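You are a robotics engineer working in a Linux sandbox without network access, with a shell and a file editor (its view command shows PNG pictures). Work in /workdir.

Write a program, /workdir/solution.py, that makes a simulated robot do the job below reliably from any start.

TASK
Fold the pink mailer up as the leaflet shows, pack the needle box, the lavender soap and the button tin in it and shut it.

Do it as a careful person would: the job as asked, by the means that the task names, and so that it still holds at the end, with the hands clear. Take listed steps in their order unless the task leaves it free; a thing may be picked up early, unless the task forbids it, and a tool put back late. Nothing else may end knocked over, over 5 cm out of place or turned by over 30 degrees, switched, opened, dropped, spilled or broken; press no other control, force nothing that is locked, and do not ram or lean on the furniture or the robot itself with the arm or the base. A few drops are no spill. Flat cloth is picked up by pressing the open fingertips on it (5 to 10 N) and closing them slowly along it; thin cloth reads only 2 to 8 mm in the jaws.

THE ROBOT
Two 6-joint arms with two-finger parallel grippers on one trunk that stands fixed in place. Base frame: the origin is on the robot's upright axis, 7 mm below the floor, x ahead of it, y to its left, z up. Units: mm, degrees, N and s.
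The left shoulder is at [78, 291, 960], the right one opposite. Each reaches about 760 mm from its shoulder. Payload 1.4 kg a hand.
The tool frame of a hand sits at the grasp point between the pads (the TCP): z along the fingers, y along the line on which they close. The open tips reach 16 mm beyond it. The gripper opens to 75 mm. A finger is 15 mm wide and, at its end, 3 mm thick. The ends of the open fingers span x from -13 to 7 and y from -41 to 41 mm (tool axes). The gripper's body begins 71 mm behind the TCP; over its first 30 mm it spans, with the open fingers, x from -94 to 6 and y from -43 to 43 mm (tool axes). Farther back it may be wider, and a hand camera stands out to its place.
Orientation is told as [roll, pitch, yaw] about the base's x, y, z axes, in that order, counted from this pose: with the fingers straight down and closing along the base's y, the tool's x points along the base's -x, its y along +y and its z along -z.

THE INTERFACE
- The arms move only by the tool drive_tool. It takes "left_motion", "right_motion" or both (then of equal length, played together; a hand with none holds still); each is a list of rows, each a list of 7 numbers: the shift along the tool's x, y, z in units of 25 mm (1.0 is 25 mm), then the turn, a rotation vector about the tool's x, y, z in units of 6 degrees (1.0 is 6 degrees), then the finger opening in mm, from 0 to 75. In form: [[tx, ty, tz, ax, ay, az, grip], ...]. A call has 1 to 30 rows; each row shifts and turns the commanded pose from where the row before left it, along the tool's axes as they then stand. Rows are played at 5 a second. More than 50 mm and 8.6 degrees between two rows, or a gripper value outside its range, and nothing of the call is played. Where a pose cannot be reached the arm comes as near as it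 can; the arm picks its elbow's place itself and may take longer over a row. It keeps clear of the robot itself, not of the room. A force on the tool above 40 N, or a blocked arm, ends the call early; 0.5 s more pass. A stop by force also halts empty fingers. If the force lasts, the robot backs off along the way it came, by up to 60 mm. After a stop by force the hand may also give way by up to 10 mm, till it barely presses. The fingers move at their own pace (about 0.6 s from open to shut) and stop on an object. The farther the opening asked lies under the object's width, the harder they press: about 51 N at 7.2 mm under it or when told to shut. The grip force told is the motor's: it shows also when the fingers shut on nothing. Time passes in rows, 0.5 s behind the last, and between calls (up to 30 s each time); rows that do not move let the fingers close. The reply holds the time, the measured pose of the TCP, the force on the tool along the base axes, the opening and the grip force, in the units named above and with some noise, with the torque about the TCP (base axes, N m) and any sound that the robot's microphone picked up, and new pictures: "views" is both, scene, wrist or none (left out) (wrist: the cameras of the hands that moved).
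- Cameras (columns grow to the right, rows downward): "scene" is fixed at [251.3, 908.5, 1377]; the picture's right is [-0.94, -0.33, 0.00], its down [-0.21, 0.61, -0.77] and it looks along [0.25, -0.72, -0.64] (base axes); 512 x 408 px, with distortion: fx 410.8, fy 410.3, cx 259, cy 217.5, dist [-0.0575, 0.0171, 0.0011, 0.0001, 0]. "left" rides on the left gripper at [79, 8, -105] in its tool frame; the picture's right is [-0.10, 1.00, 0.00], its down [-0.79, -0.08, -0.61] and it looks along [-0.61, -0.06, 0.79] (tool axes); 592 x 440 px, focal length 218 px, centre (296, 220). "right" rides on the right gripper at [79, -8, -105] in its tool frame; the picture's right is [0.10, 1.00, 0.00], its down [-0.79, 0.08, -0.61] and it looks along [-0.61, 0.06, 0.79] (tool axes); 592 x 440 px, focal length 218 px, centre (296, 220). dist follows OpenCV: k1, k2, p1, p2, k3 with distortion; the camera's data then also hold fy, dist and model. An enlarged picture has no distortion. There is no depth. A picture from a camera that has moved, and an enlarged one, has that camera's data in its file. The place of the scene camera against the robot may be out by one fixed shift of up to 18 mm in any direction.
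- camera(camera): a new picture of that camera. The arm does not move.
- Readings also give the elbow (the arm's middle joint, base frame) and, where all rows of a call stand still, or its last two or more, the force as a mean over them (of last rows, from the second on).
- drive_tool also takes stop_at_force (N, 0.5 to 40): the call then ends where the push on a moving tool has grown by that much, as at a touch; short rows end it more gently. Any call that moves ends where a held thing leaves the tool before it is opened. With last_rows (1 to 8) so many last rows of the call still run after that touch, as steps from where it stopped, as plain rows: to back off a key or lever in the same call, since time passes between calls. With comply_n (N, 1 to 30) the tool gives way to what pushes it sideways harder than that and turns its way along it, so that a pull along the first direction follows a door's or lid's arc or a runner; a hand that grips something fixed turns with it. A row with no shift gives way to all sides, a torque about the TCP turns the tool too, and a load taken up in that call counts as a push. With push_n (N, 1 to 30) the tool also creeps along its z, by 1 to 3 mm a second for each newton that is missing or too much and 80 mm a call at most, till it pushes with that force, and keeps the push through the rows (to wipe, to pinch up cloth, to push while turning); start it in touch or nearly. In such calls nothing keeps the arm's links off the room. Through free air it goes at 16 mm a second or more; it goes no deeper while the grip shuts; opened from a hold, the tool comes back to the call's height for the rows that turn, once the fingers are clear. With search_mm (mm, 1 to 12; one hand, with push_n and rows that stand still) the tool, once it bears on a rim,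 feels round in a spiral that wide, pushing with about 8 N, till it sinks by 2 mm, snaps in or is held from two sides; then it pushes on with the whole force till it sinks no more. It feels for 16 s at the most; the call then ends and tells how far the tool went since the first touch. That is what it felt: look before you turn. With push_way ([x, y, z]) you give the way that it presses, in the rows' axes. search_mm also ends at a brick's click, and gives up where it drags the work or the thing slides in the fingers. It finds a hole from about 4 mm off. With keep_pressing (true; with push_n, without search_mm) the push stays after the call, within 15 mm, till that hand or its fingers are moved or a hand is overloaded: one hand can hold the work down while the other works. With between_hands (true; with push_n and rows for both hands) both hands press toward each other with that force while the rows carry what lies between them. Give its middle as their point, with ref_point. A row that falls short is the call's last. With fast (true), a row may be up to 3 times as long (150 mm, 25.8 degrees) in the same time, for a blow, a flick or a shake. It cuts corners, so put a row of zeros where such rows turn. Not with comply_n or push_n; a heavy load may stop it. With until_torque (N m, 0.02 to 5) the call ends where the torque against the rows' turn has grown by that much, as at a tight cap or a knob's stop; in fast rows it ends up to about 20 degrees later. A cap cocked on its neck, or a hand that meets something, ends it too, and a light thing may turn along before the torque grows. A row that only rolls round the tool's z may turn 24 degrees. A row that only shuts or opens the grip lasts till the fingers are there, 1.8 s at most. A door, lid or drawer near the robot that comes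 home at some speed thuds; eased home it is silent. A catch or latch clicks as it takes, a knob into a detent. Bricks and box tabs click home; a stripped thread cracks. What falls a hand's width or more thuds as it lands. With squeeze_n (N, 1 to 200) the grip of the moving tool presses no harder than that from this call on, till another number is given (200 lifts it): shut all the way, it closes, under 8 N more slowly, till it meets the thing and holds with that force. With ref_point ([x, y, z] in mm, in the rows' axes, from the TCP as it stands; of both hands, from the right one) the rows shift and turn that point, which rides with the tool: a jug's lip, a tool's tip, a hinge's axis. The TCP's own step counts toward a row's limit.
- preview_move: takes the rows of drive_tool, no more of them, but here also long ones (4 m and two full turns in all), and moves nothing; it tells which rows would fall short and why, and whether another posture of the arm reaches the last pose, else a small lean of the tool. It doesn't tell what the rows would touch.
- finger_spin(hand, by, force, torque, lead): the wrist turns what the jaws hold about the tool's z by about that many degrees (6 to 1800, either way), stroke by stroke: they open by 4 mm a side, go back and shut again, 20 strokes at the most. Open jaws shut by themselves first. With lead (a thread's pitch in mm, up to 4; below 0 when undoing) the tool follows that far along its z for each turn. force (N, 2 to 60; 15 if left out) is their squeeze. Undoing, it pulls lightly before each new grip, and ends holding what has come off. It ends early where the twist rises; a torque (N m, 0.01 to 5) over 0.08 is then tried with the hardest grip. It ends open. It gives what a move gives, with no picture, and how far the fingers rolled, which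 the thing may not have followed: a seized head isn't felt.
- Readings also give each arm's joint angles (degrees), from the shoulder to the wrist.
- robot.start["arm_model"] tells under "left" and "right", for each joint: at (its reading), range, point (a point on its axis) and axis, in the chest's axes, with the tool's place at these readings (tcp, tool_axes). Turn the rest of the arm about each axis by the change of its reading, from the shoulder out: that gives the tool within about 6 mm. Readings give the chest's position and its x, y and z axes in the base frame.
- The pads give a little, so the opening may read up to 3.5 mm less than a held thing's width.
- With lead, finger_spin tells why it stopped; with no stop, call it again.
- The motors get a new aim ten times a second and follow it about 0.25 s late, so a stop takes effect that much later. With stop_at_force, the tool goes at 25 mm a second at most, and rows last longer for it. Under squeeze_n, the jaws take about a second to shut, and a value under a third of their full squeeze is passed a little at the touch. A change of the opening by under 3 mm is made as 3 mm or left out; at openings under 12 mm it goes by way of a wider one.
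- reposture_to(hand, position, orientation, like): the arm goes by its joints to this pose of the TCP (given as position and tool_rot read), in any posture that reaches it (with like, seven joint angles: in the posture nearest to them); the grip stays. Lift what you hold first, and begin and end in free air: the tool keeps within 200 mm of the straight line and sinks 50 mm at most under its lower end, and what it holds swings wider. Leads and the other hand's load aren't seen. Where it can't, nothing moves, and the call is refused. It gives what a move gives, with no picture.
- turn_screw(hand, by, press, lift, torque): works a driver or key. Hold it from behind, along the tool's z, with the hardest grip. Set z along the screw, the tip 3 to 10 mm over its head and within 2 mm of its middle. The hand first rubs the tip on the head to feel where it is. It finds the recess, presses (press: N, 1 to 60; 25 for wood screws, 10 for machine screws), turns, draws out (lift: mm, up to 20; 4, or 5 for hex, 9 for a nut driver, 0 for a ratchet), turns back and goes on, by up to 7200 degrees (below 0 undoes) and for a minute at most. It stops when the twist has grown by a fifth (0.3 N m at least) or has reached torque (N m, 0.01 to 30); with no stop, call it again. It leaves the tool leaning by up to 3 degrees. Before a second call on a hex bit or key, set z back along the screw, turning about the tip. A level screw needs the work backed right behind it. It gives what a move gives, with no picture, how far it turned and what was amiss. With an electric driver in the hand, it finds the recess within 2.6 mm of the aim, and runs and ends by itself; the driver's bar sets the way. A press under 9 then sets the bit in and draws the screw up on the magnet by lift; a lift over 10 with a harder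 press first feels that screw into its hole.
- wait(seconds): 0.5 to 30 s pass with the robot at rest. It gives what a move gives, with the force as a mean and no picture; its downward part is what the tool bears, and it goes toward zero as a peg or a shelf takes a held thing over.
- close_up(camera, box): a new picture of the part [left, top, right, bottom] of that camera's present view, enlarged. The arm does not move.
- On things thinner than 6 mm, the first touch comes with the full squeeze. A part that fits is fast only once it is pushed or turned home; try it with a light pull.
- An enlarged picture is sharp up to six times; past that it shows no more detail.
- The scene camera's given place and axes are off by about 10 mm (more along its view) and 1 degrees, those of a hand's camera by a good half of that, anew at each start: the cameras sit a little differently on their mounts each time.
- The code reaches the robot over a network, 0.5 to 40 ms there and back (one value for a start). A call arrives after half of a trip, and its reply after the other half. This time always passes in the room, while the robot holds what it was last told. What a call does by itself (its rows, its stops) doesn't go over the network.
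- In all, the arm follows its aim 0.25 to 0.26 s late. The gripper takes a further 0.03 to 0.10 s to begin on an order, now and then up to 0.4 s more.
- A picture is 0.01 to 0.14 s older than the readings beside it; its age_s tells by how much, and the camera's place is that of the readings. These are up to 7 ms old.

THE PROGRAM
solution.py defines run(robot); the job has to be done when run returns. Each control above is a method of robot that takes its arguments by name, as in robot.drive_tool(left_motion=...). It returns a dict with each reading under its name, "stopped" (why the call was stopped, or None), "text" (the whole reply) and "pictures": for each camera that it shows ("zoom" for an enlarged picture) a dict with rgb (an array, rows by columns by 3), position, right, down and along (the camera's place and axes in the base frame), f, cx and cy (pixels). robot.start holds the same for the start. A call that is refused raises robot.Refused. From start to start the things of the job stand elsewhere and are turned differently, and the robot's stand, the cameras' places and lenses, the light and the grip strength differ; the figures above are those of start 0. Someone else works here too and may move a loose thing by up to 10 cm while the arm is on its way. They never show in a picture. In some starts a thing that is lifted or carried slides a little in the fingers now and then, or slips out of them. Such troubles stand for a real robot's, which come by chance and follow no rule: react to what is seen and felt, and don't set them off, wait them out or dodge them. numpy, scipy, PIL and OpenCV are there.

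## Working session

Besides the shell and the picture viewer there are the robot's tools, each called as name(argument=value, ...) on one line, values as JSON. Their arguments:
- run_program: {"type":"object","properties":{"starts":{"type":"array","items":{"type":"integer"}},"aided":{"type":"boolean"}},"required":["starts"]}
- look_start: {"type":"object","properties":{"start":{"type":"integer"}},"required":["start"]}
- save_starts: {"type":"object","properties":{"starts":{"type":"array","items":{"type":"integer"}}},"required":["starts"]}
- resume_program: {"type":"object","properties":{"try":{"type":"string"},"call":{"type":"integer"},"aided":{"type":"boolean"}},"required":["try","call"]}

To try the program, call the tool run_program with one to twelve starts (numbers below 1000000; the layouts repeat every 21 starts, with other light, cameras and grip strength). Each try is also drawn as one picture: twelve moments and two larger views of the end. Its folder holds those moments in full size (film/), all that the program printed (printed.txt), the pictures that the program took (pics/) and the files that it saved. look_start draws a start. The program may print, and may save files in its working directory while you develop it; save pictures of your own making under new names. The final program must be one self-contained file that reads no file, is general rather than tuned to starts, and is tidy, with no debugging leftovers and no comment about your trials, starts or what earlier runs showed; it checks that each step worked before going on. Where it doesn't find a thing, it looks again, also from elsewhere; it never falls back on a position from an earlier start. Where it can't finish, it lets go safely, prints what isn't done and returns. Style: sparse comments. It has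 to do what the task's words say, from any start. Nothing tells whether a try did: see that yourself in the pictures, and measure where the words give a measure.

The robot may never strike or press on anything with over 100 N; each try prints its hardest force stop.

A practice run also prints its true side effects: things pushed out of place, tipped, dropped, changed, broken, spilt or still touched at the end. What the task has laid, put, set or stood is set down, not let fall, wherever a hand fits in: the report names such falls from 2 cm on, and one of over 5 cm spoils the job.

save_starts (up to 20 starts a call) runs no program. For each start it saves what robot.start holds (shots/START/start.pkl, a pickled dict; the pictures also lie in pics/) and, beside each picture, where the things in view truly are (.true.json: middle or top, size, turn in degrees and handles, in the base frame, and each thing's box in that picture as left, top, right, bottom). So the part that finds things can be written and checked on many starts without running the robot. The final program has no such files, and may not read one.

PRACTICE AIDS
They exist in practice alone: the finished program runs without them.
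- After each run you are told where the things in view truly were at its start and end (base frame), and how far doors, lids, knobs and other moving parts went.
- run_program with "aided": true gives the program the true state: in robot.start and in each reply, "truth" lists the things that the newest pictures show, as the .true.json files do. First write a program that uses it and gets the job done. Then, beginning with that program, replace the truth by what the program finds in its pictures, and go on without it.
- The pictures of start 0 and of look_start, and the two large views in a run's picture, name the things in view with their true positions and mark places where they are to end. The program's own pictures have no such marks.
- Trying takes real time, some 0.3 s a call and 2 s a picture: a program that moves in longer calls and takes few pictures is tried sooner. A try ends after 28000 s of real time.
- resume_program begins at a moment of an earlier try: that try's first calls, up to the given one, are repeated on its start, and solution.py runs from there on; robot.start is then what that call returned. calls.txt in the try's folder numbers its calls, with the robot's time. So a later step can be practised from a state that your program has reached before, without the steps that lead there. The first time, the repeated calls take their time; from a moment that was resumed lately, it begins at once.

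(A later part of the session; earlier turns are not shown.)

```bash
cd /workdir && cat src/55_strokes.py src/60_work.py
```

```text
# ---------------------------------------------------------------- strokes

def thickness(tools, ways, length=13):
    """How far the end of the shut fingers stands out one way, for each attitude."""
    end = HAND[HAND[:, 2] >= -length]
    return (np.einsum('...ij,...i->...j', tools, ways) @ end[:, :3].T + end[:, 3]).max(-1, keepdims=True)


def beyond(values, limit, scale):
    return (np.maximum(values - limit, 0) / scale) ** 2


def rim(shape, edge):
    """A point on a panel's edge, the way out of the panel there and the way in which the panel folds."""
    panel, point, outward = edge
    place, axes = shape.on(panel, *point)
    return place, axes @ unit(vec(*outward, 0)), axes[:, 2]


def behind(shape, edge, force=0, gap=0, reach=13, **more):
    """A stroke's point with the fingertips behind a panel, bearing on its edge or just inside of it."""
    place, outward, normal = rim(shape, edge)

    def slope(tools):
        return np.maximum(np.degrees(np.arctan2(-tools[..., 2] @ normal, -tools[..., 2] @ outward)), 0)

    def at(tools):
        angle = slope(tools)[..., None]
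        face, back = cos(angle) * normal - sin(angle) * outward, cos(angle) * outward + sin(angle) * normal
        tip = place - back * reach - face * (thickness(tools, face, reach) + CARD / 2 + gap)
        sunk = np.maximum(shape.table + 1 + thickness(tools, -Z) - tip[..., 2:], 0)
        return tip + back * sunk / np.maximum(back[..., 2:], 0.3)

    def wish(tools):
        return beyond(slope(tools), 45, 10) + beyond(-tools[..., 0] @ normal, 0.2, 0.12)

    point = dict(at=at, wish=wish, shape=shape, step=10)
    if gap <= 0:
        point.update(push=force * normal, touch=[edge[0], PANELS[edge[0]][0]])
    return dict(point, **more)


def shoving(shapes, edge, force, **more):
    """A stroke that pushes a panel on through some shapes."""
    return [behind(shapes[0], edge, gap=12, **more)] + [
        behind(shape, edge, force * min(i, 1), -8 * (i < 2), **more) for i, shape in enumerate(shapes)]


def poking(shapes, panel, spot, force):
    """A stroke that pushes a panel on through some shapes with the very fingertips."""
    def point(shape, gap, push):
        place, axes = shape.on(panel, *spot)
        way = axes[:, 2] * np.sign(force)
        return dict(at=lambda tools: place - way * (thickness(tools, way) + CARD / 2 + gap), shape=shape,
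                    push=push * way, step=10)

    return [point(shapes[0], 14, 0)] + [point(shape, 1, abs(force) * min(i, 1)) for i, shape in enumerate(shapes)]


def beside(shape, edge, out, up=-CARD / 2, **more):
    """A stroke's point with the upright fingers' flat side toward the edge of a panel."""
    place, outward, _ = rim(shape, edge)
    level = shape.way(*edge[2])
    options = np.vstack([attitude(-Z, np.cross(Z, level * side)) @ spin(Y, np.arange(-30, 31, 5)) for side in (-1, 1)])
    return dict(at=lambda tools: place + 3 * level + out * outward + (up + 7 * abs(tools[..., 2:, 0])) * Z, shape=shape,
                options=options, wish=lambda tools: (tools[..., 2, 0] / 0.25) ** 2, **{'steady': 100, 'step': 12, **more})


def prying(shapes, edge, force):
    """A stroke that presses against the edge of a flat panel and so lifts it."""
    lifting = [beside(shape, edge, 0, -1, push=-force * rim(shape, edge)[1], touch=[edge[0]]) for shape in shapes[1:]]
    return [beside(shapes[0], edge, 14, 22), beside(shapes[0], edge, 8), *lifting, beside(shapes[-1], edge, 15, 0, push=0 * Z)]


def nudging(shapes, edge):
    """A stroke that pushes the flat blank by an edge through some poses."""
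    pushing = [beside(shape, edge, 0, push=-3 * Z - 2 * shape.way(*edge[2]), touch=NAMES, steady=10) for shape in shapes]
    return [beside(shapes[0], edge, 18, 22), beside(shapes[0], edge, 14), *pushing,
            beside(shapes[-1], edge, 8, 4, push=0 * Z, rows=3), beside(shapes[-1], edge, 14, 25)]


def unrolling(shape, side):
    """A stroke in which the upright fingers pass out between the ears and take a side's inner wall along."""
    def point(u, w, force, touch=side_panels(side)[:3]):
        return dict(at=shape.at(side * u, 0, w), shape=shape, push=shape.way(side * force, 0), touch=touch, step=12,
                    wish=lambda tools: (angle_to(tools[..., 2], -Z) / 12) ** 2 + (tools[..., 0] @ shape.way(3, 0)) ** 2)

    return [point(40, 70, 0, ()), point(112, 70, 1), point(155, 48, 2), point(228, 25, 2), point(228, 25, 0), point(150, 150, 0)]


def straddling(shape, side, outside, gap, inside, lean):
    """A stroke's point with one fingertip on a side's inner wall and one by its outer wall, some way from the top."""
    v = lean - 13
    near = shape.on(('outer', side), side * (171.4 - outside), v, -CARD / 2 - gap)[0]
    far, axes = shape.on(('inner', side), side * (178.2 + inside), v, -CARD / 2)
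    return dict(at=(near + far) / 2, grip=min(np.linalg.norm(far - near), 75), options=pinching(far - near),
                touch=side_panels(side),
                wish=lambda tools: ((tools[..., 2] @ shape.way(0, 1) - sin(lean)) / 0.2) ** 2,
                shape=shape, push=2.5 * axes[:, 2], step=8, rows=2)


def palming(shape, side, force):
    """A stroke's point with the fingers astride a rolled side and the edge of the gripper's body on its ridge."""
    options = np.array([attitude(shape.way(0, sin(lean), -cos(lean)), shape.way(0, -1)) for lean in (38, 42)])
    return dict(at=lambda tools: shape.at(side * 95, -34, HEIGHT + 3) - tools @ PALM_EDGE, options=options,
                shape=shape, touch=side_panels(side),
                hug=True, grip=0, push=-force * Z, step=6, rows=4)


def leading(shapes, edge, opening=40, away=45, steady=900, ease=25, first=None, touch=()):
    """A stroke that pinches a panel some way inside its edge and leads it through some shapes.

    If the mailer has another shape at first, the closing fingers take the panel from there.
    """
    def point(shape, back=0, actual=None, **more):
        _, outward, normal = rim(shape, edge)
        place, _, across = rim(actual or shape, edge)
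        return dict(at=lambda tools: place - back * np.cross(across, np.cross(tools[..., 2], across)),
                    shape=actual or shape, options=pinching(normal),
                    wish=lambda tools: (angle_to(tools[..., 2], -outward) / ease) ** 2,
                    steady=steady, touch=[edge[0], *touch], step=15, **more)

    frames = [shape.on(edge[0], 0, 0)[1] for shape in shapes]
    led = [point(shape, turned=frame @ last.T) for shape, frame, last in zip(shapes[1:], frames[1:], frames)]
    return [point(shapes[0], away, first, grip=opening), point(shapes[0], 0, first), point(shapes[0], grip=0, rows=7),
            *led, point(shapes[-1], grip=opening, rows=4), point(shapes[-1], away)]


def carrying(shape, thing, yaw, foot, last_yaw, tilt=0 * Z):
    """A stroke that takes a thing by its sides, across a yaw, and sets it down turned and perhaps on an edge."""
    def point(place, across, up, grip, steady=900, **more):
        return dict(at=place, options=pinching(across, (-8, 0, 8)), shape=shape, grip=grip, steady=steady, step=14,
                    wish=lambda tools: (angle_to(tools @ vec(sin(15), 0, cos(15)), -up) / 18) ** 2,
                    touch=['floor', 'front', 'back'], **more)

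    _, width, height = thing.size
    across, change = heading(yaw + 90), turn(tilt) @ turn(Z * (last_yaw - yaw))
    foot, up = foot + width / 2 * sin(np.linalg.norm(tilt)) * Z, change @ Z
    return [*[point(thing.middle + (lift - height / 2) * Z, across, Z, width + 20, 25) for lift in (60, 6)],
            point(foot + 105 * up, change @ across, up, width, 25, turned=change, roll=360),
            point(foot + 6 * up, change @ across, up, width + 7)]


def forking(shape, side):
    """A stroke in which one finger sweeps a wing round onto the lid, and the other then meets it from behind."""
    corner, axes = shape.on('lid', side * 87, 192)
    outward, normal = side * axes[:, 0], axes[:, 2]

    def point(out, ahead, grip, angle, **more):
        return dict(at=corner + out * outward + (ahead - grip / 2) * normal, grip=grip, options=pinching(normal),
                    shape=shape.folded({('wing', side): angle}), touch=[('wing', side), 'lid'], steady=60, step=10,
                    wish=lambda tools: (angle_to(tools[..., 2], -outward) / 30) ** 2, **more)

    return [point(62, 36, 52, 55), point(20, 39, 52, 70), point(-12, 42, 52, 112),
            point(-34, 28, 38, 142), point(-38, 3, 0, 175, rows=12), point(-38, 30, 40, 140), point(36, 44, 54, 95)]


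def tucking(shape, lid, tuck, gap=0, force=0):
    """A stroke's point with one fingertip on the tuck flap and, once that is bent right in, the other on the lid."""
    shape, tilt = shape.folded({'lid': lid, 'tuck': tuck}), max(lid - 28, 0)
    near, (hinge, axes) = shape.on('tuck', 0, 291, -CARD / 2 - gap)[0], shape.on('lid', 0, 129.8, -CARD / 2)
    across = shape.way(0, cos(tilt), sin(tilt))
    grip = min((hinge - near) @ axes[:, 2] / (across @ axes[:, 2]) + 18 * (tuck < 120), 75)
    return dict(at=near + across * grip / 2, grip=grip, options=pinching(across), shape=shape, step=8, steady=6, rows=3,
                evenly=True, touch=['lid', 'tuck'], push=force * shape.way(0, sin(18 + lid / 2), -cos(18 + lid / 2)),
                wish=lambda tools: (tools[..., 2] @ shape.way(1, 0) / 0.4) ** 2)


def lowering(shape, lid, tilt, grip):
    """A stroke's point with the rear fingertip on the lid and the other one out in front of the mailer."""
    shape, across = shape.folded({'lid': lid, 'tuck': 180 - lid}), shape.way(0, cos(tilt), sin(tilt))
    return dict(tucking(shape, lid, 180 - lid), at=shape.on('lid', 0, 190, -CARD / 2)[0] - across * grip / 2, grip=grip,
                options=pinching(across), push=-4 * Z, touch=['lid', 'tuck', 'front'], alone=True)


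def watching(shape, arm, target):
    """A stroke's point from which a hand's camera looks down on a target from that hand's side."""
    way = unit(vec(0.15, -0.5 * np.sign(SHOULDER[arm.side][1]), -1))
    return dict(at=lambda tools: target - tools @ (EYE + 320 * GAZE), shape=shape, options=ATTITUDES, grip=38, room=30,
                wish=lambda tools: (angle_to(tools @ GAZE, way) / 9) ** 2 + 2 * (1 + tools[..., 0, 0]))


def upright(tools):
    return (angle_to(tools[..., 2], -Z) / 22) ** 2 + (tools[..., 2, 1] / 0.3) ** 2


def pins(shape, spots, force=14, **more):
    """Holds that press the shut fingertips on some spots of the flat card."""
    return [dict(at=shape.at(*spot, CARD / 2), push=-force * Z, shape=shape, wish=upright, **more) for spot in spots]


def clasps(shape, wall, side, force=14):
    """A hold that takes an ear and turns it down onto the floor, which also stands its wall upright."""
    ear, v = (wall + ' ear', side), 1 if wall == 'back' else -1
    stood, edge, rest = shape.folded({wall: 93, ear: 90}), (ear, (side * 131, v * 102), (0, v)), 93 - shape[wall]
    fingers = shape.way(0, sin(8 + v * rest / 2), -cos(8 + v * rest / 2))
    return [dict(leading([stood], edge)[1], at=rim(stood, edge)[0], first=rim(shape, edge)[0], grip=24, push=-force * Z,
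                 askew=shape.way(-v * rest, 0), wish=lambda tools: (angle_to(tools[..., 2], fingers) / 20) ** 2)]


def wall_grips(shape, sides, force=18):
    """Holds that take a finished side by its ridge and press it down."""
    edges = [(('outer', s), (s * 152, v, 3.4), (s, 0)) for v in (0, -12, -24) for s in sides]
    return [dict(leading([shape], edge, ease=40)[1], at=rim(shape, edge)[0], first=rim(shape, edge)[0], grip=30,
                 push=-force * Z, touch=side_panels(edge[0][1]))
            for edge in edges]


def ridge_pins(shape, force=22):
    """Holds that lay the shut fingers across a finished side from outside."""
    def slanting(side):
        way = shape.way(-side * sin(50), 0.15, -cos(50))
        return lambda tools: (angle_to(tools[..., 2], way) / 8) ** 2 + (tools[..., 2, 0] / 0.25) ** 2

    return [dict(at=shape.at(s * 92, -22, HEIGHT + 2), push=-force * Z, shape=shape, wish=slanting(s),
                 touch=[*side_panels(s), ('wing', s)]) for s in (-1, 1)]


# ---------------------------------------------------------------- working with both hands

Plan = collections.namedtuple('Plan', 'cost arm path hold', defaults=[None] * 3)
EASY, HARD = 28, 60  # costs of plans
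POSES = np.stack(np.meshgrid(range(320, 501, 15), range(-160, 381, 15), range(-220, 31, 5), indexing='ij'), -1)


def apart(poses, others):
    """About how many mm the mailer's rim moves between poses."""
    return np.linalg.norm((poses - others) * [1, 1, 3], axis=-1)


def slides(blank):
    """Edges by which the flat blank can be pushed, each with the poses that it then goes through."""
    middle, gyration, step = vec(0, 61, 0), 147, 12
    for panel, point, outward in zip(EDGE_PANEL[::2], EDGE_POINT[::2], EDGE_OUTWARD[::2]):
        along = 17 * np.cross(Z, outward)
        free, *flanks = blank.distance(blank.at(*point) + [16 * outward, along - 3 * outward, -along - 3 * outward] @ blank.axes.T)
        for way in spin(Z, vec(-18, 0, 18)) @ -outward if free > 13 and max(flanks) < 0 else ():
            rate = np.degrees(np.cross(point - middle, way)[2] * step / gyration ** 2)
            yaws = blank.yaw + rate * np.arange(1, 17)
            places = blank.at(*middle) + np.cumsum(spin(Z, yaws - rate / 2) @ way * step, 0) - spin(Z, yaws) @ middle
            yield (NAMES[panel], point[:2], outward[:2]), np.vstack([blank.pose, np.c_[places[:, :2], yaws]])


class Hands:
    """Strokes by one hand while the other holds the mailer down."""

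    def __init__(self, rig, mailer, table):
        self.rig, self.mailer, self.table = rig, mailer, table
        self.planner = Planner(rig, table)
        self.holder, self.opening, self.failures = None, 0, 0

    def travel(self, arm, q, grip=None):
        """Waypoints to a posture; the other hand steps aside if need be."""
        self.rig.confirm(arm)
        with contextlib.suppress(Trouble):
            return self.planner.route(arm, q, self.mailer, grip)
        other = self.rig.other(arm)
        if other is not self.holder:
            self.rig.confirm(other)
            self.rig.move(other, *self.planner.route(other, PARKED[other.side], self.mailer))
        return self.planner.route(arm, q, self.mailer, grip)

    def park(self, arm):
        if span(solve(arm.side, *arm.aim)[0], PARKED[arm.side]) > 8:
            self.rig.move(arm, *self.travel(arm, PARKED[arm.side]))

    def make_way(self, arm, path):
        other = self.rig.other(arm)
        if jostling(np.array(sweep(arm, path)), self.planner.body(other)).max() > -10:
            self.park(other)

    def take_hold(self, arm, point):
        self.opening, near = point.get('grip', 0), point.get('first', point['at'] + 18 * Z)
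        axes = turn(point.get('askew', 0 * Z)) @ point['axes']
        above = solve(arm.side, near - 1.5 * self.opening * axes[:, 2], axes)[0]
        pinch = [dict(at=near, step=12), dict(grip=0, rows=7), dict(push=point['push'] / 2)] if self.opening else []
        self.rig.move(arm, *self.travel(arm, above, self.opening), *pinch, dict(at=point['at'], axes=point['axes'], step=5),
                      dict(push=point['push'], rows=3), squeeze_n=22)
        self.holder = arm

    def let_go(self):
        if self.holder:
            arm, self.holder = self.holder, None
            tip, axes = arm.aim
            self.rig.move(arm, dict(push=0 * Z, rows=2), dict(grip=self.opening, rows=1 + self.opening // 10),
                          dict(at=tip + 10 * Z), dict(at=tip + 10 * Z - (12 + 1.5 * self.opening) * axes[:, 2]))

    def best_hold(self, arm, holds, shapes, others, limit):
        best = np.inf, None
        for rank, hold in enumerate(holds):
            cost, path = self.planner.stroke(arm, [{'later': shapes, **hold}], others, min(limit, best[0]) - rank)
            if path:
                best = cost + rank, path
        return best

    def change_hold(self, holds):
        arm = self.holder
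        hold = self.best_hold(arm, holds, (), self.planner.body(self.rig.other(arm)), 90)[1]
        if not hold:
            raise Trouble('the hands do not reach')
        self.let_go()
        self.take_hold(arm, hold[0])

    def plan(self, strokes, holds=(), limit=HARD):
        """Choose one of some strokes, the hand for it and one of some holds for the other hand."""
        stroke, best = self.planner.stroke, Plan(limit)
        alone = [(*stroke(arm, points, (), limit), points, arm) for points in strokes for arm in self.rig.arms]
        for least, path, points, arm in sorted(alone, key=lambda plan: plan[0]):
            if path and not holds:
                return Plan(least, arm, path)
            other, shapes = self.rig.other(arm), [point['shape'] for point in points if 'alone' not in point][::-2]
            if least + 3 < best.cost:
                more, hold = self.best_hold(other, holds, shapes, sweep(arm, path), best.cost - least)
                best = Plan(least + more, arm, path, hold) if hold else best
            if least + 15 < best.cost:
                tips = [np.tile(point['at'], (len(BALL_RADIUS), 1)) for point in path[::-2] if 'alone' not in point]
                more, hold = self.best_hold(other, holds, shapes, tips, best.cost - least)
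                if hold:
                    cost, beside = stroke(arm, points, sweep(other, hold), best.cost - more)
                    best = Plan(cost + more, arm, beside, hold) if beside else best
        return best

    def best_pose(self, recipe, usual, limit):
        """Search the free poses round some usual ones for that in which a step is easiest."""
        odds = np.min([np.linalg.norm((POSES - pose) / [35, 90, 14], axis=-1) + rank
                       for rank, pose in enumerate(np.atleast_2d(usual))], 0)
        poses, odds = POSES[odds < 4.5], odds[odds < 4.5]
        odds[self.table.lack(self.mailer, poses) > 0] = np.inf
        best = None
        for tried in range(30):
            pose = poses[odds.argmin()]
            if odds.min() == np.inf or best is not None and limit < 20 + tried:
                break
            strokes, holds = recipe(self.mailer.moved(*pose))
            plan = self.plan([[dict(point, wary=True) for point in points] for points in strokes], holds, limit)
            best, limit = (pose, plan.cost) if plan.path else (best, limit)
            odds += 1.5 * np.exp(-(((poses - pose) / [25, 50, 10]) ** 2).sum(1))
        print('   best pose', best, round(limit), tried)  # DEBUG
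        return best

    def arrange(self, recipe, usual, easy=EASY):
        """Bring the mailer into a pose that suits a step; returns the plan for it.

        The recipe gives the strokes and holds that would do for the mailer in a given pose.
        """
        goal = None
        for attempt in range(9):
            plan = self.plan(*recipe(self.mailer))
            if plan.cost < easy + 2 * attempt - 10 * self.failures:
                break
            if goal is None or apart(self.mailer.pose, goal) < 15:
                goal = self.best_pose(recipe, usual, plan.cost - 6)
            if goal is None or attempt == 8:
                break
            self.shift(goal)
        print('plan', round(plan.cost), plan.arm and plan.arm.side, end=' ')  # DEBUG
        return plan

    def prepare(self, recipe, usual, easy=EASY):
        """Bring mailer and hands to the beginning of a step; returns the free hand and its path."""
        return self.begin(self.arrange(recipe, usual, easy))

    def begin(self, plan):
        _, arm, path, hold = plan
        if not path:
            raise Trouble('the hands do not reach')
        if hold:
            self.make_way(self.rig.other(arm), hold)
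            self.take_hold(self.rig.other(arm), hold[0])
        else:
            self.make_way(arm, path)
        self.approach(arm, path[0])
        return arm, path

    def approach(self, arm, point):
        self.rig.move(arm, *self.travel(arm, point['q'], point.get('grip', 0)), point, squeeze_n=20)
        self.rig.settle(arm, 2.5, 2)

    def guide(self, arm, path, **options):
        """Go along a path point by point, with as much of each push as the card turns out to take."""
        share = 1
        for point in path:
            push = point.get('push', 0 * Z)
            self.rig.move(arm, dict(point, push=share * push), **options)
            if push.any():
                share = np.clip(0.4 * share + 0.6 * arm.pressing(unit(push)) / np.linalg.norm(push), 0.3, 2)
            self.note(arm, f'g{share:.2f}')  # DEBUG

    def stopover(self, goal):
        """The pose to make for next on a free way to another."""
        start, steps = self.mailer.pose, apart(POSES[:3, :3, :3], POSES[1, 1, 1])
        tight = np.maximum(self.table.lack(self.mailer, np.array([start, goal])), 3).max()
        if self.table.lack(self.mailer, np.linspace(start, goal, 30)).max() <= tight:
            return goal
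        toll = 10 * np.maximum(self.table.lack(self.mailer, POSES), 0)
        rest = apart(POSES, goal) ** 2 / 10
        for _ in range(90):
            rest = np.minimum(rest, ndimage.grey_erosion(rest, structure=-steps, mode='nearest') + toll)
        lengths = (apart(POSES, start) + rest + beyond(-POSES[..., 0], -min(goal[0], 375), 5)).ravel()
        likely = np.argsort(lengths)[:800]
        stops = POSES.reshape(-1, 3)[likely]
        lack = np.maximum(self.table.lack(self.mailer, np.linspace(start, stops, 16)).max(0) - tight, 0)
        return stops[np.argmin(40 * lack + lengths[likely] + 0.5 * rest.ravel()[likely])]

    def nudge(self, goal):
        """The plan for the push that takes the flat blank nearest to a pose."""
        edges, poses = zip(*slides(self.mailer))
        lack = np.maximum(self.table.lack(self.mailer, np.array(poses)), 0)
        left = apart(np.array(poses), goal) + 5 * (np.maximum.accumulate(lack, 1) - lack[:, :1] + lack)
        for _ in range(150):
            which, length = np.unravel_index(left[:, 1:].argmin(), left[:, 1:].shape)
            shapes = [self.mailer.moved(*poses[which][round(i)]) for i in np.linspace(0, length + 1, length // 4 + 2)]
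            plan = self.plan([nudging(shapes, edges[which])], limit=EASY)
            if plan.path:
                break
            left[which, max(length - 1, 0):] = np.inf
        return plan

    def tow(self, goal):
        """The plan that leads the mailer toward a pose by its front wall."""
        start, flat = self.mailer.pose, [('front ear', s) for s in (-1, 1) if self.mailer['front ear', s] < 20]
        for share in (1, 0.6, 0.3):
            shapes = [self.mailer.moved(*pose) for pose in np.linspace(start, start + share * (goal - start), 6)]
            plan = self.plan([leading(shapes, ('front', (u, -103), (0, -1)), 30, touch=flat) for u in (0, -40, 40)])
            if plan.cost < 45:
                break
        return plan

    def shift(self, goal):
        """Slide the mailer toward another pose."""
        plan = (self.tow if self.mailer['front'] > 55 else self.nudge)(self.stopover(goal))
        print('   shift', plan.path and plan.path[-1]['shape'].pose.round(), round(plan.cost), plan.arm and plan.arm.side)  # DEBUG
        arm, path = self.begin(plan)
        self.rig.move(arm, *path[1:-2], dict(rows=2), squeeze_n=30)
        self.note(arm, 'slid')  # DEBUG
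        self.rig.move(arm, dict(at=arm.aim[0] + np.clip(arm.aim[0] - arm.tip, -12, 12) * [1, 1, 0], rows=3))
        self.rig.move(arm, *path[-2:])
        self.mailer = path[-1]['shape']
        self.look({})

    def watch(self, target):
        """Let go, and take pictures of a place with all cameras."""
        self.let_go()
        for arm in sorted(self.rig.arms, key=lambda each: -each.tip[2]):
            path = self.planner.stroke(arm, [watching(self.mailer, arm, target)], self.planner.body(self.rig.other(arm)))[1]
            self.rig.move(arm, *self.travel(arm, path[0]['q'] if path else PARKED[arm.side]), dict(grip=75, rows=3))
        scene = View(self.rig.robot.start['pictures']['scene'], self.rig)
        corners = scene.project(target + 190 * np.vstack([np.eye(3), -np.eye(3)]))
        box = np.clip([corners.min(0), corners.max(0)], 0, scene.size).ravel()
        return [*map(self.rig.view, self.rig.arms), self.rig.view(box=box)]

    def look(self, expected):
        """See where the mailer is and how its creases stand, some of which should have taken new angles."""
        self.mailer = self.mailer.folded(expected)
        spots = [self.mailer.on(name, *PANELS[name][3].mean(0))[0] for name in ('floor', *expected)]
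        views = self.watch(np.mean(spots, 0))
        self.see(views, expected)
```

```bash
cd /workdir && cat src/70_job.py
```

```text
# ---------------------------------------------------------------- the job

FLOOR_SPOTS = [(0, 0), (45, 0), (-45, 0), (0, -35), (70, -35), (-70, -35)]
SQUARE = vec(400, 20, -85)  # a pose in which most steps are in easy reach


def crosswise(mailer):
    """A pose in which the lid is in easy reach, too."""
    return vec(390, 80, -30) if cos(mailer.yaw) > -0.2 else vec(390, 80, -150)


def angles(start, end, step=18):
    return np.linspace(start, end, int(abs(end - start) / step) + 2)


def lid_edges():
    return [(('wing', s), (s * 100, 229.4), (s * 0.34, 0.94)) for s in (-1, 1)]


def far_pins(mailer, side):
    return pins(mailer, [(-side * u, -5) for u in (50, 65, 25)], 18)


def side_folds(side, values):
    return dict(zip(side_panels(side), values))


class Job(Hands):
    def pry(self, arm, path):
        self.rig.move(arm, path[1], dict(push=-3 * Z, rows=2))
        inward = unit(path[2]['push'] * [1, 1, 0])
        touching = vec(*(path[1]['at'] + 8 * inward)[:2], arm.tip[2])
        self.rig.move(arm, dict(at=touching, step=3), dict(push=path[2]['push'] + inward - 3 * Z, rows=3))
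        self.rig.move(arm, *path[2:-1], dict(rows=5))
        self.note(arm, '.top')  # DEBUG
        self.rig.move(arm, path[-1])

    def shove(self, arm, path, release):
        """Fold a crease as far as a stroke goes, dwell there and ease back by some of its points."""
        self.guide(arm, path[1:] + [dict(path[-1], rows=14)])
        self.rig.move(arm, *[dict(point, push=0 * Z, step=20) for point in path[::-1][:release + 1]])

    def start_lid(self):
        self.pry(*self.prepare(lid_prying, crosswise(self.mailer)))
        self.look({'lid': 16})

    def start_front(self):
        def recipe(mailer):
            shapes = [mailer] + [mailer.tipped(angle).folded({'back': 8}) for angle in angles(0, 55)]
            return ([shoving(shapes, edge, 1, step=20, reach=34) for edge in lid_edges()],
                    pins(mailer, [(u, -108) for u in (30, -30, 70, -70)]))

        self.shove(*self.prepare(recipe, crosswise(self.mailer), 16), 9)
        self.look({'front': 18})

    def fold_front(self):
        def recipe(mailer):
            shapes = [mailer.folded({'front': angle}) for angle in angles(mailer['front'], 161)]
            return ([shoving(shapes[:-3], ('front', (u, -129.3), (0, -1)), 4) + poking(shapes[-4:], 'front', (u, -114), 4)[2:]
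                     for u in (-28, 28)], pins(mailer, [(u, 26) for u in (0, 30, -30)], 27))

        self.shove(*self.prepare(recipe, crosswise(self.mailer), 24), 4)
        self.look({'front': 84})

    def raise_back(self):
        def recipe(mailer):
            shapes = [mailer.folded({'back': angle, 'front': 70}) for angle in angles(mailer['back'], 84)]
            return ([shoving(shapes, edge, 1.6, step=20, reach=34) for edge in lid_edges()],
                    pins(shapes[-2], [(u, -18) for u in (0, 50, -50)], 18, later=()))

        self.shove(*self.prepare(recipe, crosswise(self.mailer), 12), 4)
        self.look({'back': 39, 'lid': 21, 'front': 76})

    def fold_back(self):
        """Take the lid by a wing and press the back wall right down with it, which also bends the lid aside."""
        def recipe(mailer):
            backs = [*np.linspace(mailer['back'], 151, 7), 151, 125, 95]
            slants = np.interp(range(10), [0, 1, 6], [mailer['back'] + mailer['lid'], 76, 68])
            shapes = [mailer.folded(dict(back=back, lid=slant - back, front=62)) for back, slant in zip(backs, slants)]
            strokes = [leading(shapes, (('wing', s), (s * 108, 203), (s * 0.6, 0.8))) for s in (-1, 1)]
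            for points in strokes:
                for point, shape, force in zip(points[2:], shapes, (0, 3, 4, 5, 6, 7, 8, 8, 0, 0)):
                    point['push'] = force * shape.on('back', 0, 0)[1][:, 2]
                points[9]['rows'] = 14
            return strokes, pins(shapes[0], [(u, -28) for u in (0, 45, -45)], 27)

        arm, path = self.prepare(recipe, vec(400, 60, -112))
        self.guide(arm, path[1:10], squeeze_n=40)
        self.rig.move(arm, *path[10:])
        self.look({'back': 72, 'lid': -35})

    def fold_ear(self, wall, side):
        """Fold an ear in, or half of the way where one hand does not reach all of it."""
        def stroke(mailer, end, toll):
            folds = [(angle, 86) for angle in angles(max(mailer[ear] + 15, 26), end, 25)]
            shapes = [mailer.folded(dict(zip((ear, wall), fold))) for fold in folds + [(end, 86), (0.82 * end, 88), (0.63 * end, 93)]]
            points = leading(shapes, (ear, (side * 133, v * 102), (side * 0.6, v)), 32, 36, steady=6, ease=50, first=mailer)
            points[-5].update(rows=12, toll=toll)
            return points

        def recipe(mailer):
            spots = [(-side * u, w) for u, w in ((40, 0), (65, 0), (15, 0), (70, 30), (70, -30), (130, 0), (-150, 0))]
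            return [stroke(mailer, 146, 0), stroke(mailer, 98, 14)][:1 + (mailer[ear] < 25)], pins(mailer, spots, 20)

        ear, v = (wall + ' ear', side), 1 if wall == 'back' else -1
        arm, path = self.prepare(recipe, SQUARE, 30)
        self.guide(arm, path[1:], squeeze_n=8)
        self.look({ear: 0.86 * path[-1]['shape'][ear], wall: 79 - 5 * v})

    def start_side(self, side):
        def recipe(mailer):
            shapes = [mailer.folded({('top', side): angle}) for angle in (0, 2, 18, 36, 54, 72)]
            return ([prying(shapes, (('inner', side), (side * 251, 0), (side, 0)), 9)],
                    pins(mailer, [(side * u, -15) for u in (0, 50, -50)], 26))

        self.pry(*self.prepare(recipe, SQUARE, 22))
        self.look({('inner', side): 27})

    def raise_side(self, side):
        def recipe(mailer):
            now = vec(*[mailer[crease] for crease in side_panels(side)[:3]])
            shapes = [mailer.folded(side_folds(side, values)) for values in np.linspace(now, np.maximum(now, (86, 12, 58)), 6)]
            return ([shoving(shapes, (('inner', side), (side * 251, -8), (side, 0)), 1.2, reach=34)],
                    far_pins(mailer, side))

        self.shove(*self.prepare(recipe, SQUARE, 12), 3)
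        self.look(side_folds(side, (44, 4, 36)))

    def open_side(self, side):
        """Unroll a side that has not caught, so that it clears the ears again."""
        arm, path = self.prepare(lambda mailer: ([unrolling(mailer, side)], far_pins(mailer, side)), SQUARE)
        self.guide(arm, path[1:])
        self.look(side_folds(side, (34, 22, 50)))

    def roll_side(self, side):
        def recipe(mailer):
            points = [straddling(mailer.folded(side_folds(side, values)), side, *more) for values, *more in (
                ((62, 12, 56), 12, 20, 41, 28), ((76, 12, 66), 18, 12, 43, 32), ((87, 12, 76), 20, 0, 45, 36),
                ((87, 12, 112), 20, 0, 45, 38), ((87, 14, 130), 36, 0, 50, 38), ((87, 20, 130), 50, 0, 56, 38))]
            first = dict(points[0], at=points[0]['at'] + mailer.way(75 * side, 0, -8), shape=mailer, push=0 * Z, touch=[])
            return ([[first, *points, palming(mailer.folded(side_folds(side, (90, 60, 120))), side, 20)]],
                    far_pins(mailer, side) if second else clasps(mailer, 'front', -side))

        second = self.mailer['outer', -side] > 75
        arm, path = self.prepare(recipe, vec(420, 40, -88), 24)
        self.rig.move(arm, *path[1:5], squeeze_n=10)
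        self.note(arm, '.hook')  # DEBUG
        clicks, descent = self.rig.clicks, [*path[5:-1], dict(path[-1], push=-11 * Z)]
        for wall, grip in ('back', 13), ('front', 16), ('back', 13), ('front', 16):
            if not second:
                self.mailer = path[4]['shape'].folded({'front': 85, 'back': self.mailer['back'] if descent else 85})
                self.change_hold(clasps(self.mailer, wall, -side))
                self.note(self.holder, '.' + wall)  # DEBUG
            while descent:
                self.rig.move(arm, descent.pop(0), squeeze_n=6)
                self.note(arm, '.down')  # DEBUG
                if abs(arm.tip[2] - arm.aim[0][2]) > 16:
                    raise Trouble('an inner wall does not go down')
            if not second:
                self.rig.move(self.holder, dict(at=self.holder.tip + 3 * Z, push=0 * Z, rows=3))
            self.rig.move(arm, dict(push=-24 * Z, spot=PALM_EDGE, rows=4), dict(rows=4), squeeze_n=30)
            self.rig.move(arm, dict(grip=grip, rows=7))
            self.note(arm, f'.g{grip}')  # DEBUG
            if self.rig.clicks >= clicks + 2:
                break
            self.rig.move(arm, dict(push=-11 * Z, grip=0, rows=5), squeeze_n=8)
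        self.rig.move(arm, dict(grip=24, rows=8))
        self.rig.move(arm, dict(push=0 * Z, rows=3), dict(at=arm.aim[0] + 80 * Z, spot=0 * Z, step=15))
        self.look({**side_folds(side, [90] * 5), 'front': 88, 'back': 88})

    def find(self, thing):
        for aside in (0, 0), (-80, 120), (-80, -120), (80, 0):
            if locate(thing, self.watch(thing.middle + vec(*aside, 0))[:2], 150):
                return
        raise Trouble(f'the {thing.name} is not to be seen')

    def pack(self, thing):
        def recipe(mailer):
            foot, tilt = mailer.at(*thing.slot, CARD / 2), mailer.way(0, -thing.slot[0] / 3)
            return [carrying(mailer, thing, yaw, foot, mailer.yaw + flip + 90 * (not thing.round), tilt)
                    for yaw in (range(0, 180, 30) if thing.round else [thing.yaw]) for flip in (0, 180)], ()

        self.find(thing)
        thing.packed = True
        try:
            arm, (over, grasp, above, down) = self.prepare(recipe, vec(400, -20, -90))
        finally:
            thing.packed = False
        place, yaw = thing.middle, thing.yaw
        self.snap(arm, 'over')  # DEBUG
        if not locate(thing, [self.rig.view(arm)], 25) or not thing.round and abs(sin(thing.yaw - yaw)) > 0.15:
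            raise Trouble(f'the {thing.name} has been moved')
        print('  off', thing.middle - place, round(thing.yaw - yaw), end=' ')  # DEBUG
        grasp['at'] += (thing.middle - place) * [1, 1, 0]
        thing.packed = True
        self.rig.move(arm, grasp)
        self.rig.settle(arm)
        self.rig.move(arm, dict(grip=0, rows=7), dict(over, grip=0), squeeze_n=20)
        self.snap(arm, 'held')  # DEBUG
        arm.load = thing.size[0] / 2 + 8
        self.approach(arm, dict(above, grip=0))
        arm.load = 0
        self.snap(arm, 'above')  # DEBUG
        self.rig.move(arm, dict(down, at=0.75 * down['at'] + 0.25 * above['at'], grip=0))
        self.rig.settle(arm)
        self.snap(arm, 'low')  # DEBUG
        self.rig.move(arm, dict(down, grip=0, step=6), dict(rows=2), dict(down, rows=4))
        self.rig.move(arm, dict(at=above['at'], step=14))
        self.snap(arm, 'after', thing)  # DEBUG
        self.look({})

    def fold_tuck(self):
        def recipe(mailer):
            shapes = [mailer.folded({'tuck': angle}) for angle in (*angles(mailer['tuck'], 115, 25), 115, 85)]
            return ([leading(shapes, ('tuck', (s * 64, 286), (s, 0.5)), ease=40) for s in (-1, 1)],
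                    ridge_pins(mailer) + wall_grips(mailer, (-1, 1)))

        arm, path = self.prepare(recipe, vec(430, 40, -105))
        self.guide(arm, path[1:], squeeze_n=50)
        self.look({'tuck': 58})

    def start_wing(self, side):
        def recipe(mailer):
            shapes = [mailer.folded({wing: angle}) for angle in (*angles(mailer[wing], 98, 25), 98, 70)]
            return [leading(shapes, (wing, (side * 134, 197), (side, 0.4)), 36, steady=100, ease=45)], wall_grips(mailer, [-side])

        wing = 'wing', side
        arm, path = self.prepare(recipe, vec(420, 20 + side * 40, -89 - side * 17))
        self.guide(arm, path[1:], squeeze_n=30)
        self.look({wing: 50})

    def fold_wing(self, side):
        arm, path = self.prepare(lambda mailer: ([forking(mailer, side)], wall_grips(mailer, [-side])),
                                 vec(420, 20 + side * 40, -89 - side * 17))
        self.guide(arm, path[1:], squeeze_n=15)
        self.look({('wing', side): 92})

    def raise_lid(self):
        def recipe(mailer):
            shapes = [mailer.folded({'lid': angle}) for angle in angles(mailer['lid'], 22, 14)]
            return [shoving(shapes, ('lid', (s * 87, 222), (s, 0)), 2.5, reach=34) for s in (-1, 1)], ridge_pins(mailer)

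        self.arrange(lambda mailer: lid_tucking(mailer.folded({'lid': 6})), SQUARE, 40)
        self.shove(*self.prepare(recipe, SQUARE, 45), 2)
        self.look({'lid': 6})

    def tuck_in(self):
        arm, path = self.prepare(lid_tucking, SQUARE, HARD)
        self.guide(arm, path[1:-2], squeeze_n=30)
        self.let_go()
        self.guide(arm, path[-2:])
        self.rig.move(arm, dict(push=0 * Z, rows=3), dict(at=arm.aim[0] - 70 * arm.aim[1][:, 2]))
        self.look({'lid': 88, 'tuck': 92})

    def press_lid(self):
        def recipe(mailer):
            shapes = [mailer.folded({'lid': angle, 'tuck': 180 - angle}) for angle in angles(mailer['lid'], 90)]
            return [[dict(point, wish=upright, steady=100) for point in poking(shapes, 'lid', (0, 220), 6)]], ()

        arm, path = self.prepare(recipe, SQUARE)
        self.guide(arm, path[1:] + [dict(push=-10 * Z, rows=8)])
        self.rig.move(arm, dict(push=0 * Z, rows=3), path[0])
        self.look({'lid': 91, 'tuck': 89})

    def to_do(self):
        """The steps that the mailer's present state calls for, the most urgent first."""
        mailer = self.mailer
        if not (mailer.rolled(1) or mailer.rolled(-1)):
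            if mailer['back'] < 25 and mailer['back'] + mailer['lid'] < 9:
                yield self.start_lid,
            if mailer['front'] < 11:
                yield self.start_front,
            if mailer['front'] < (74 if mailer['back'] < 25 else 62):
                yield self.fold_front,
            if mailer['back'] < 54:
                yield self.raise_back if mailer['back'] < 25 else self.fold_back,
        for side, wall in itertools.product((1, -1), ('front', 'back')):
            if mailer[wall + ' ear', side] < 60:
                yield self.fold_ear, wall, side
        for side in 1, -1:
            if sum(mailer[crease] for crease in side_panels(side)[:3]) < 15:
                yield self.start_side, side
            if not mailer.rolled(side):
                if mailer['top', side] + mailer['inner', side] > 95:
                    yield self.open_side, side
                yield self.raise_side if mailer['outer', side] < 28 else self.roll_side, side
        for thing in self.table.things:
            if not thing.packed:
                yield self.pack, thing
        if mailer['tuck'] < 42:
            yield self.fold_tuck,
        for side in 1, -1:
            if mailer['wing', side] < 80:
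                yield self.start_wing if mailer['wing', side] < 35 else self.fold_wing, side
        if mailer['lid'] < 89:
            yield self.raise_lid if mailer['lid'] < -8 else self.tuck_in if mailer['lid'] < 72 else self.press_lid,

    def recover(self):
        """Ease both hands off whatever they touch."""
        self.holder = None
        for arm in self.rig.arms:
            with contextlib.suppress(Trouble):
                tip, axes = arm.pose
                self.rig.move(arm, dict(at=tip, push=0 * Z, spot=0 * Z, grip=min(arm.width + 14, 75), rows=4),
                              dict(at=tip + 10 * Z - 45 * axes[:, 2], step=10))

    def work(self):
        attempts = collections.Counter()
        while task := next(self.to_do(), None):
            self.failures = attempts[task]
            attempts[task] += 1
            if self.failures > 3:
                raise Trouble(f'{task[0].__name__} keeps failing')
            print('>>', task[0].__name__, *[getattr(x, 'name', x) for x in task[1:]], end=' ')  # DEBUG
            try:
                task[0](*task[1:])
            except Trouble as trouble:
                print('TROUBLE', trouble)  # DEBUG
                self.recover()
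                self.look({})


def lid_prying(mailer):
    shapes = [mailer.folded({'lid': angle}) for angle in (0, 1, 16, 32, 48)]
    return [prying(shapes, ('tuck', (u, 307.5), (0, 1)), 8.5) for u in (-40, 40)], pins(mailer, FLOOR_SPOTS, 26)


def lid_tucking(mailer):
    lid, tuck = mailer['lid'], mailer['tuck']
    points = [tucking(mailer, max(lid, least), angle, force=force) for least, angle, force in (
        (11, 76, 2), (14, 92, 3), (18, 108, 3), (24, 120, 3), (36, 123, 3), (46, 125, 3), (55, 125, 3), (63, 122, 3))]
    return [[tucking(mailer, lid, tuck, 22), tucking(mailer, lid, tuck), *points,
             *[lowering(mailer, *values) for values in ((64, 14, 68), (78, 8, 75), (90, 8, 75))]]], ridge_pins(mailer)


def set_up(rig):
    """Find the blank, bring it where both hands reach it, and calibrate on it there."""
    pictures, things = rig.robot.start['pictures'], things_to_pack()
    views = [View(pictures['scene'], rig)] + [View(pictures[arm.side], rig, arm) for arm in rig.arms]
    rig.move_together({arm: by_joints(arm, PARKED[arm.side]) for arm in rig.arms})
    blank, seen = find_blank(views + [rig.view()], USUAL_TABLE)
    print('   seen', round(seen, 2))  # DEBUG
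    job = Job(rig, blank, survey(rig, blank, things, 4))
    job.note_survey()  # DEBUG
    job.arrange(lid_prying, crosswise(blank), EASY - 6)
    for arm in rig.arms:
        job.park(arm)
    return Job(rig, job.mailer, survey(rig, job.mailer, things, 9))
```

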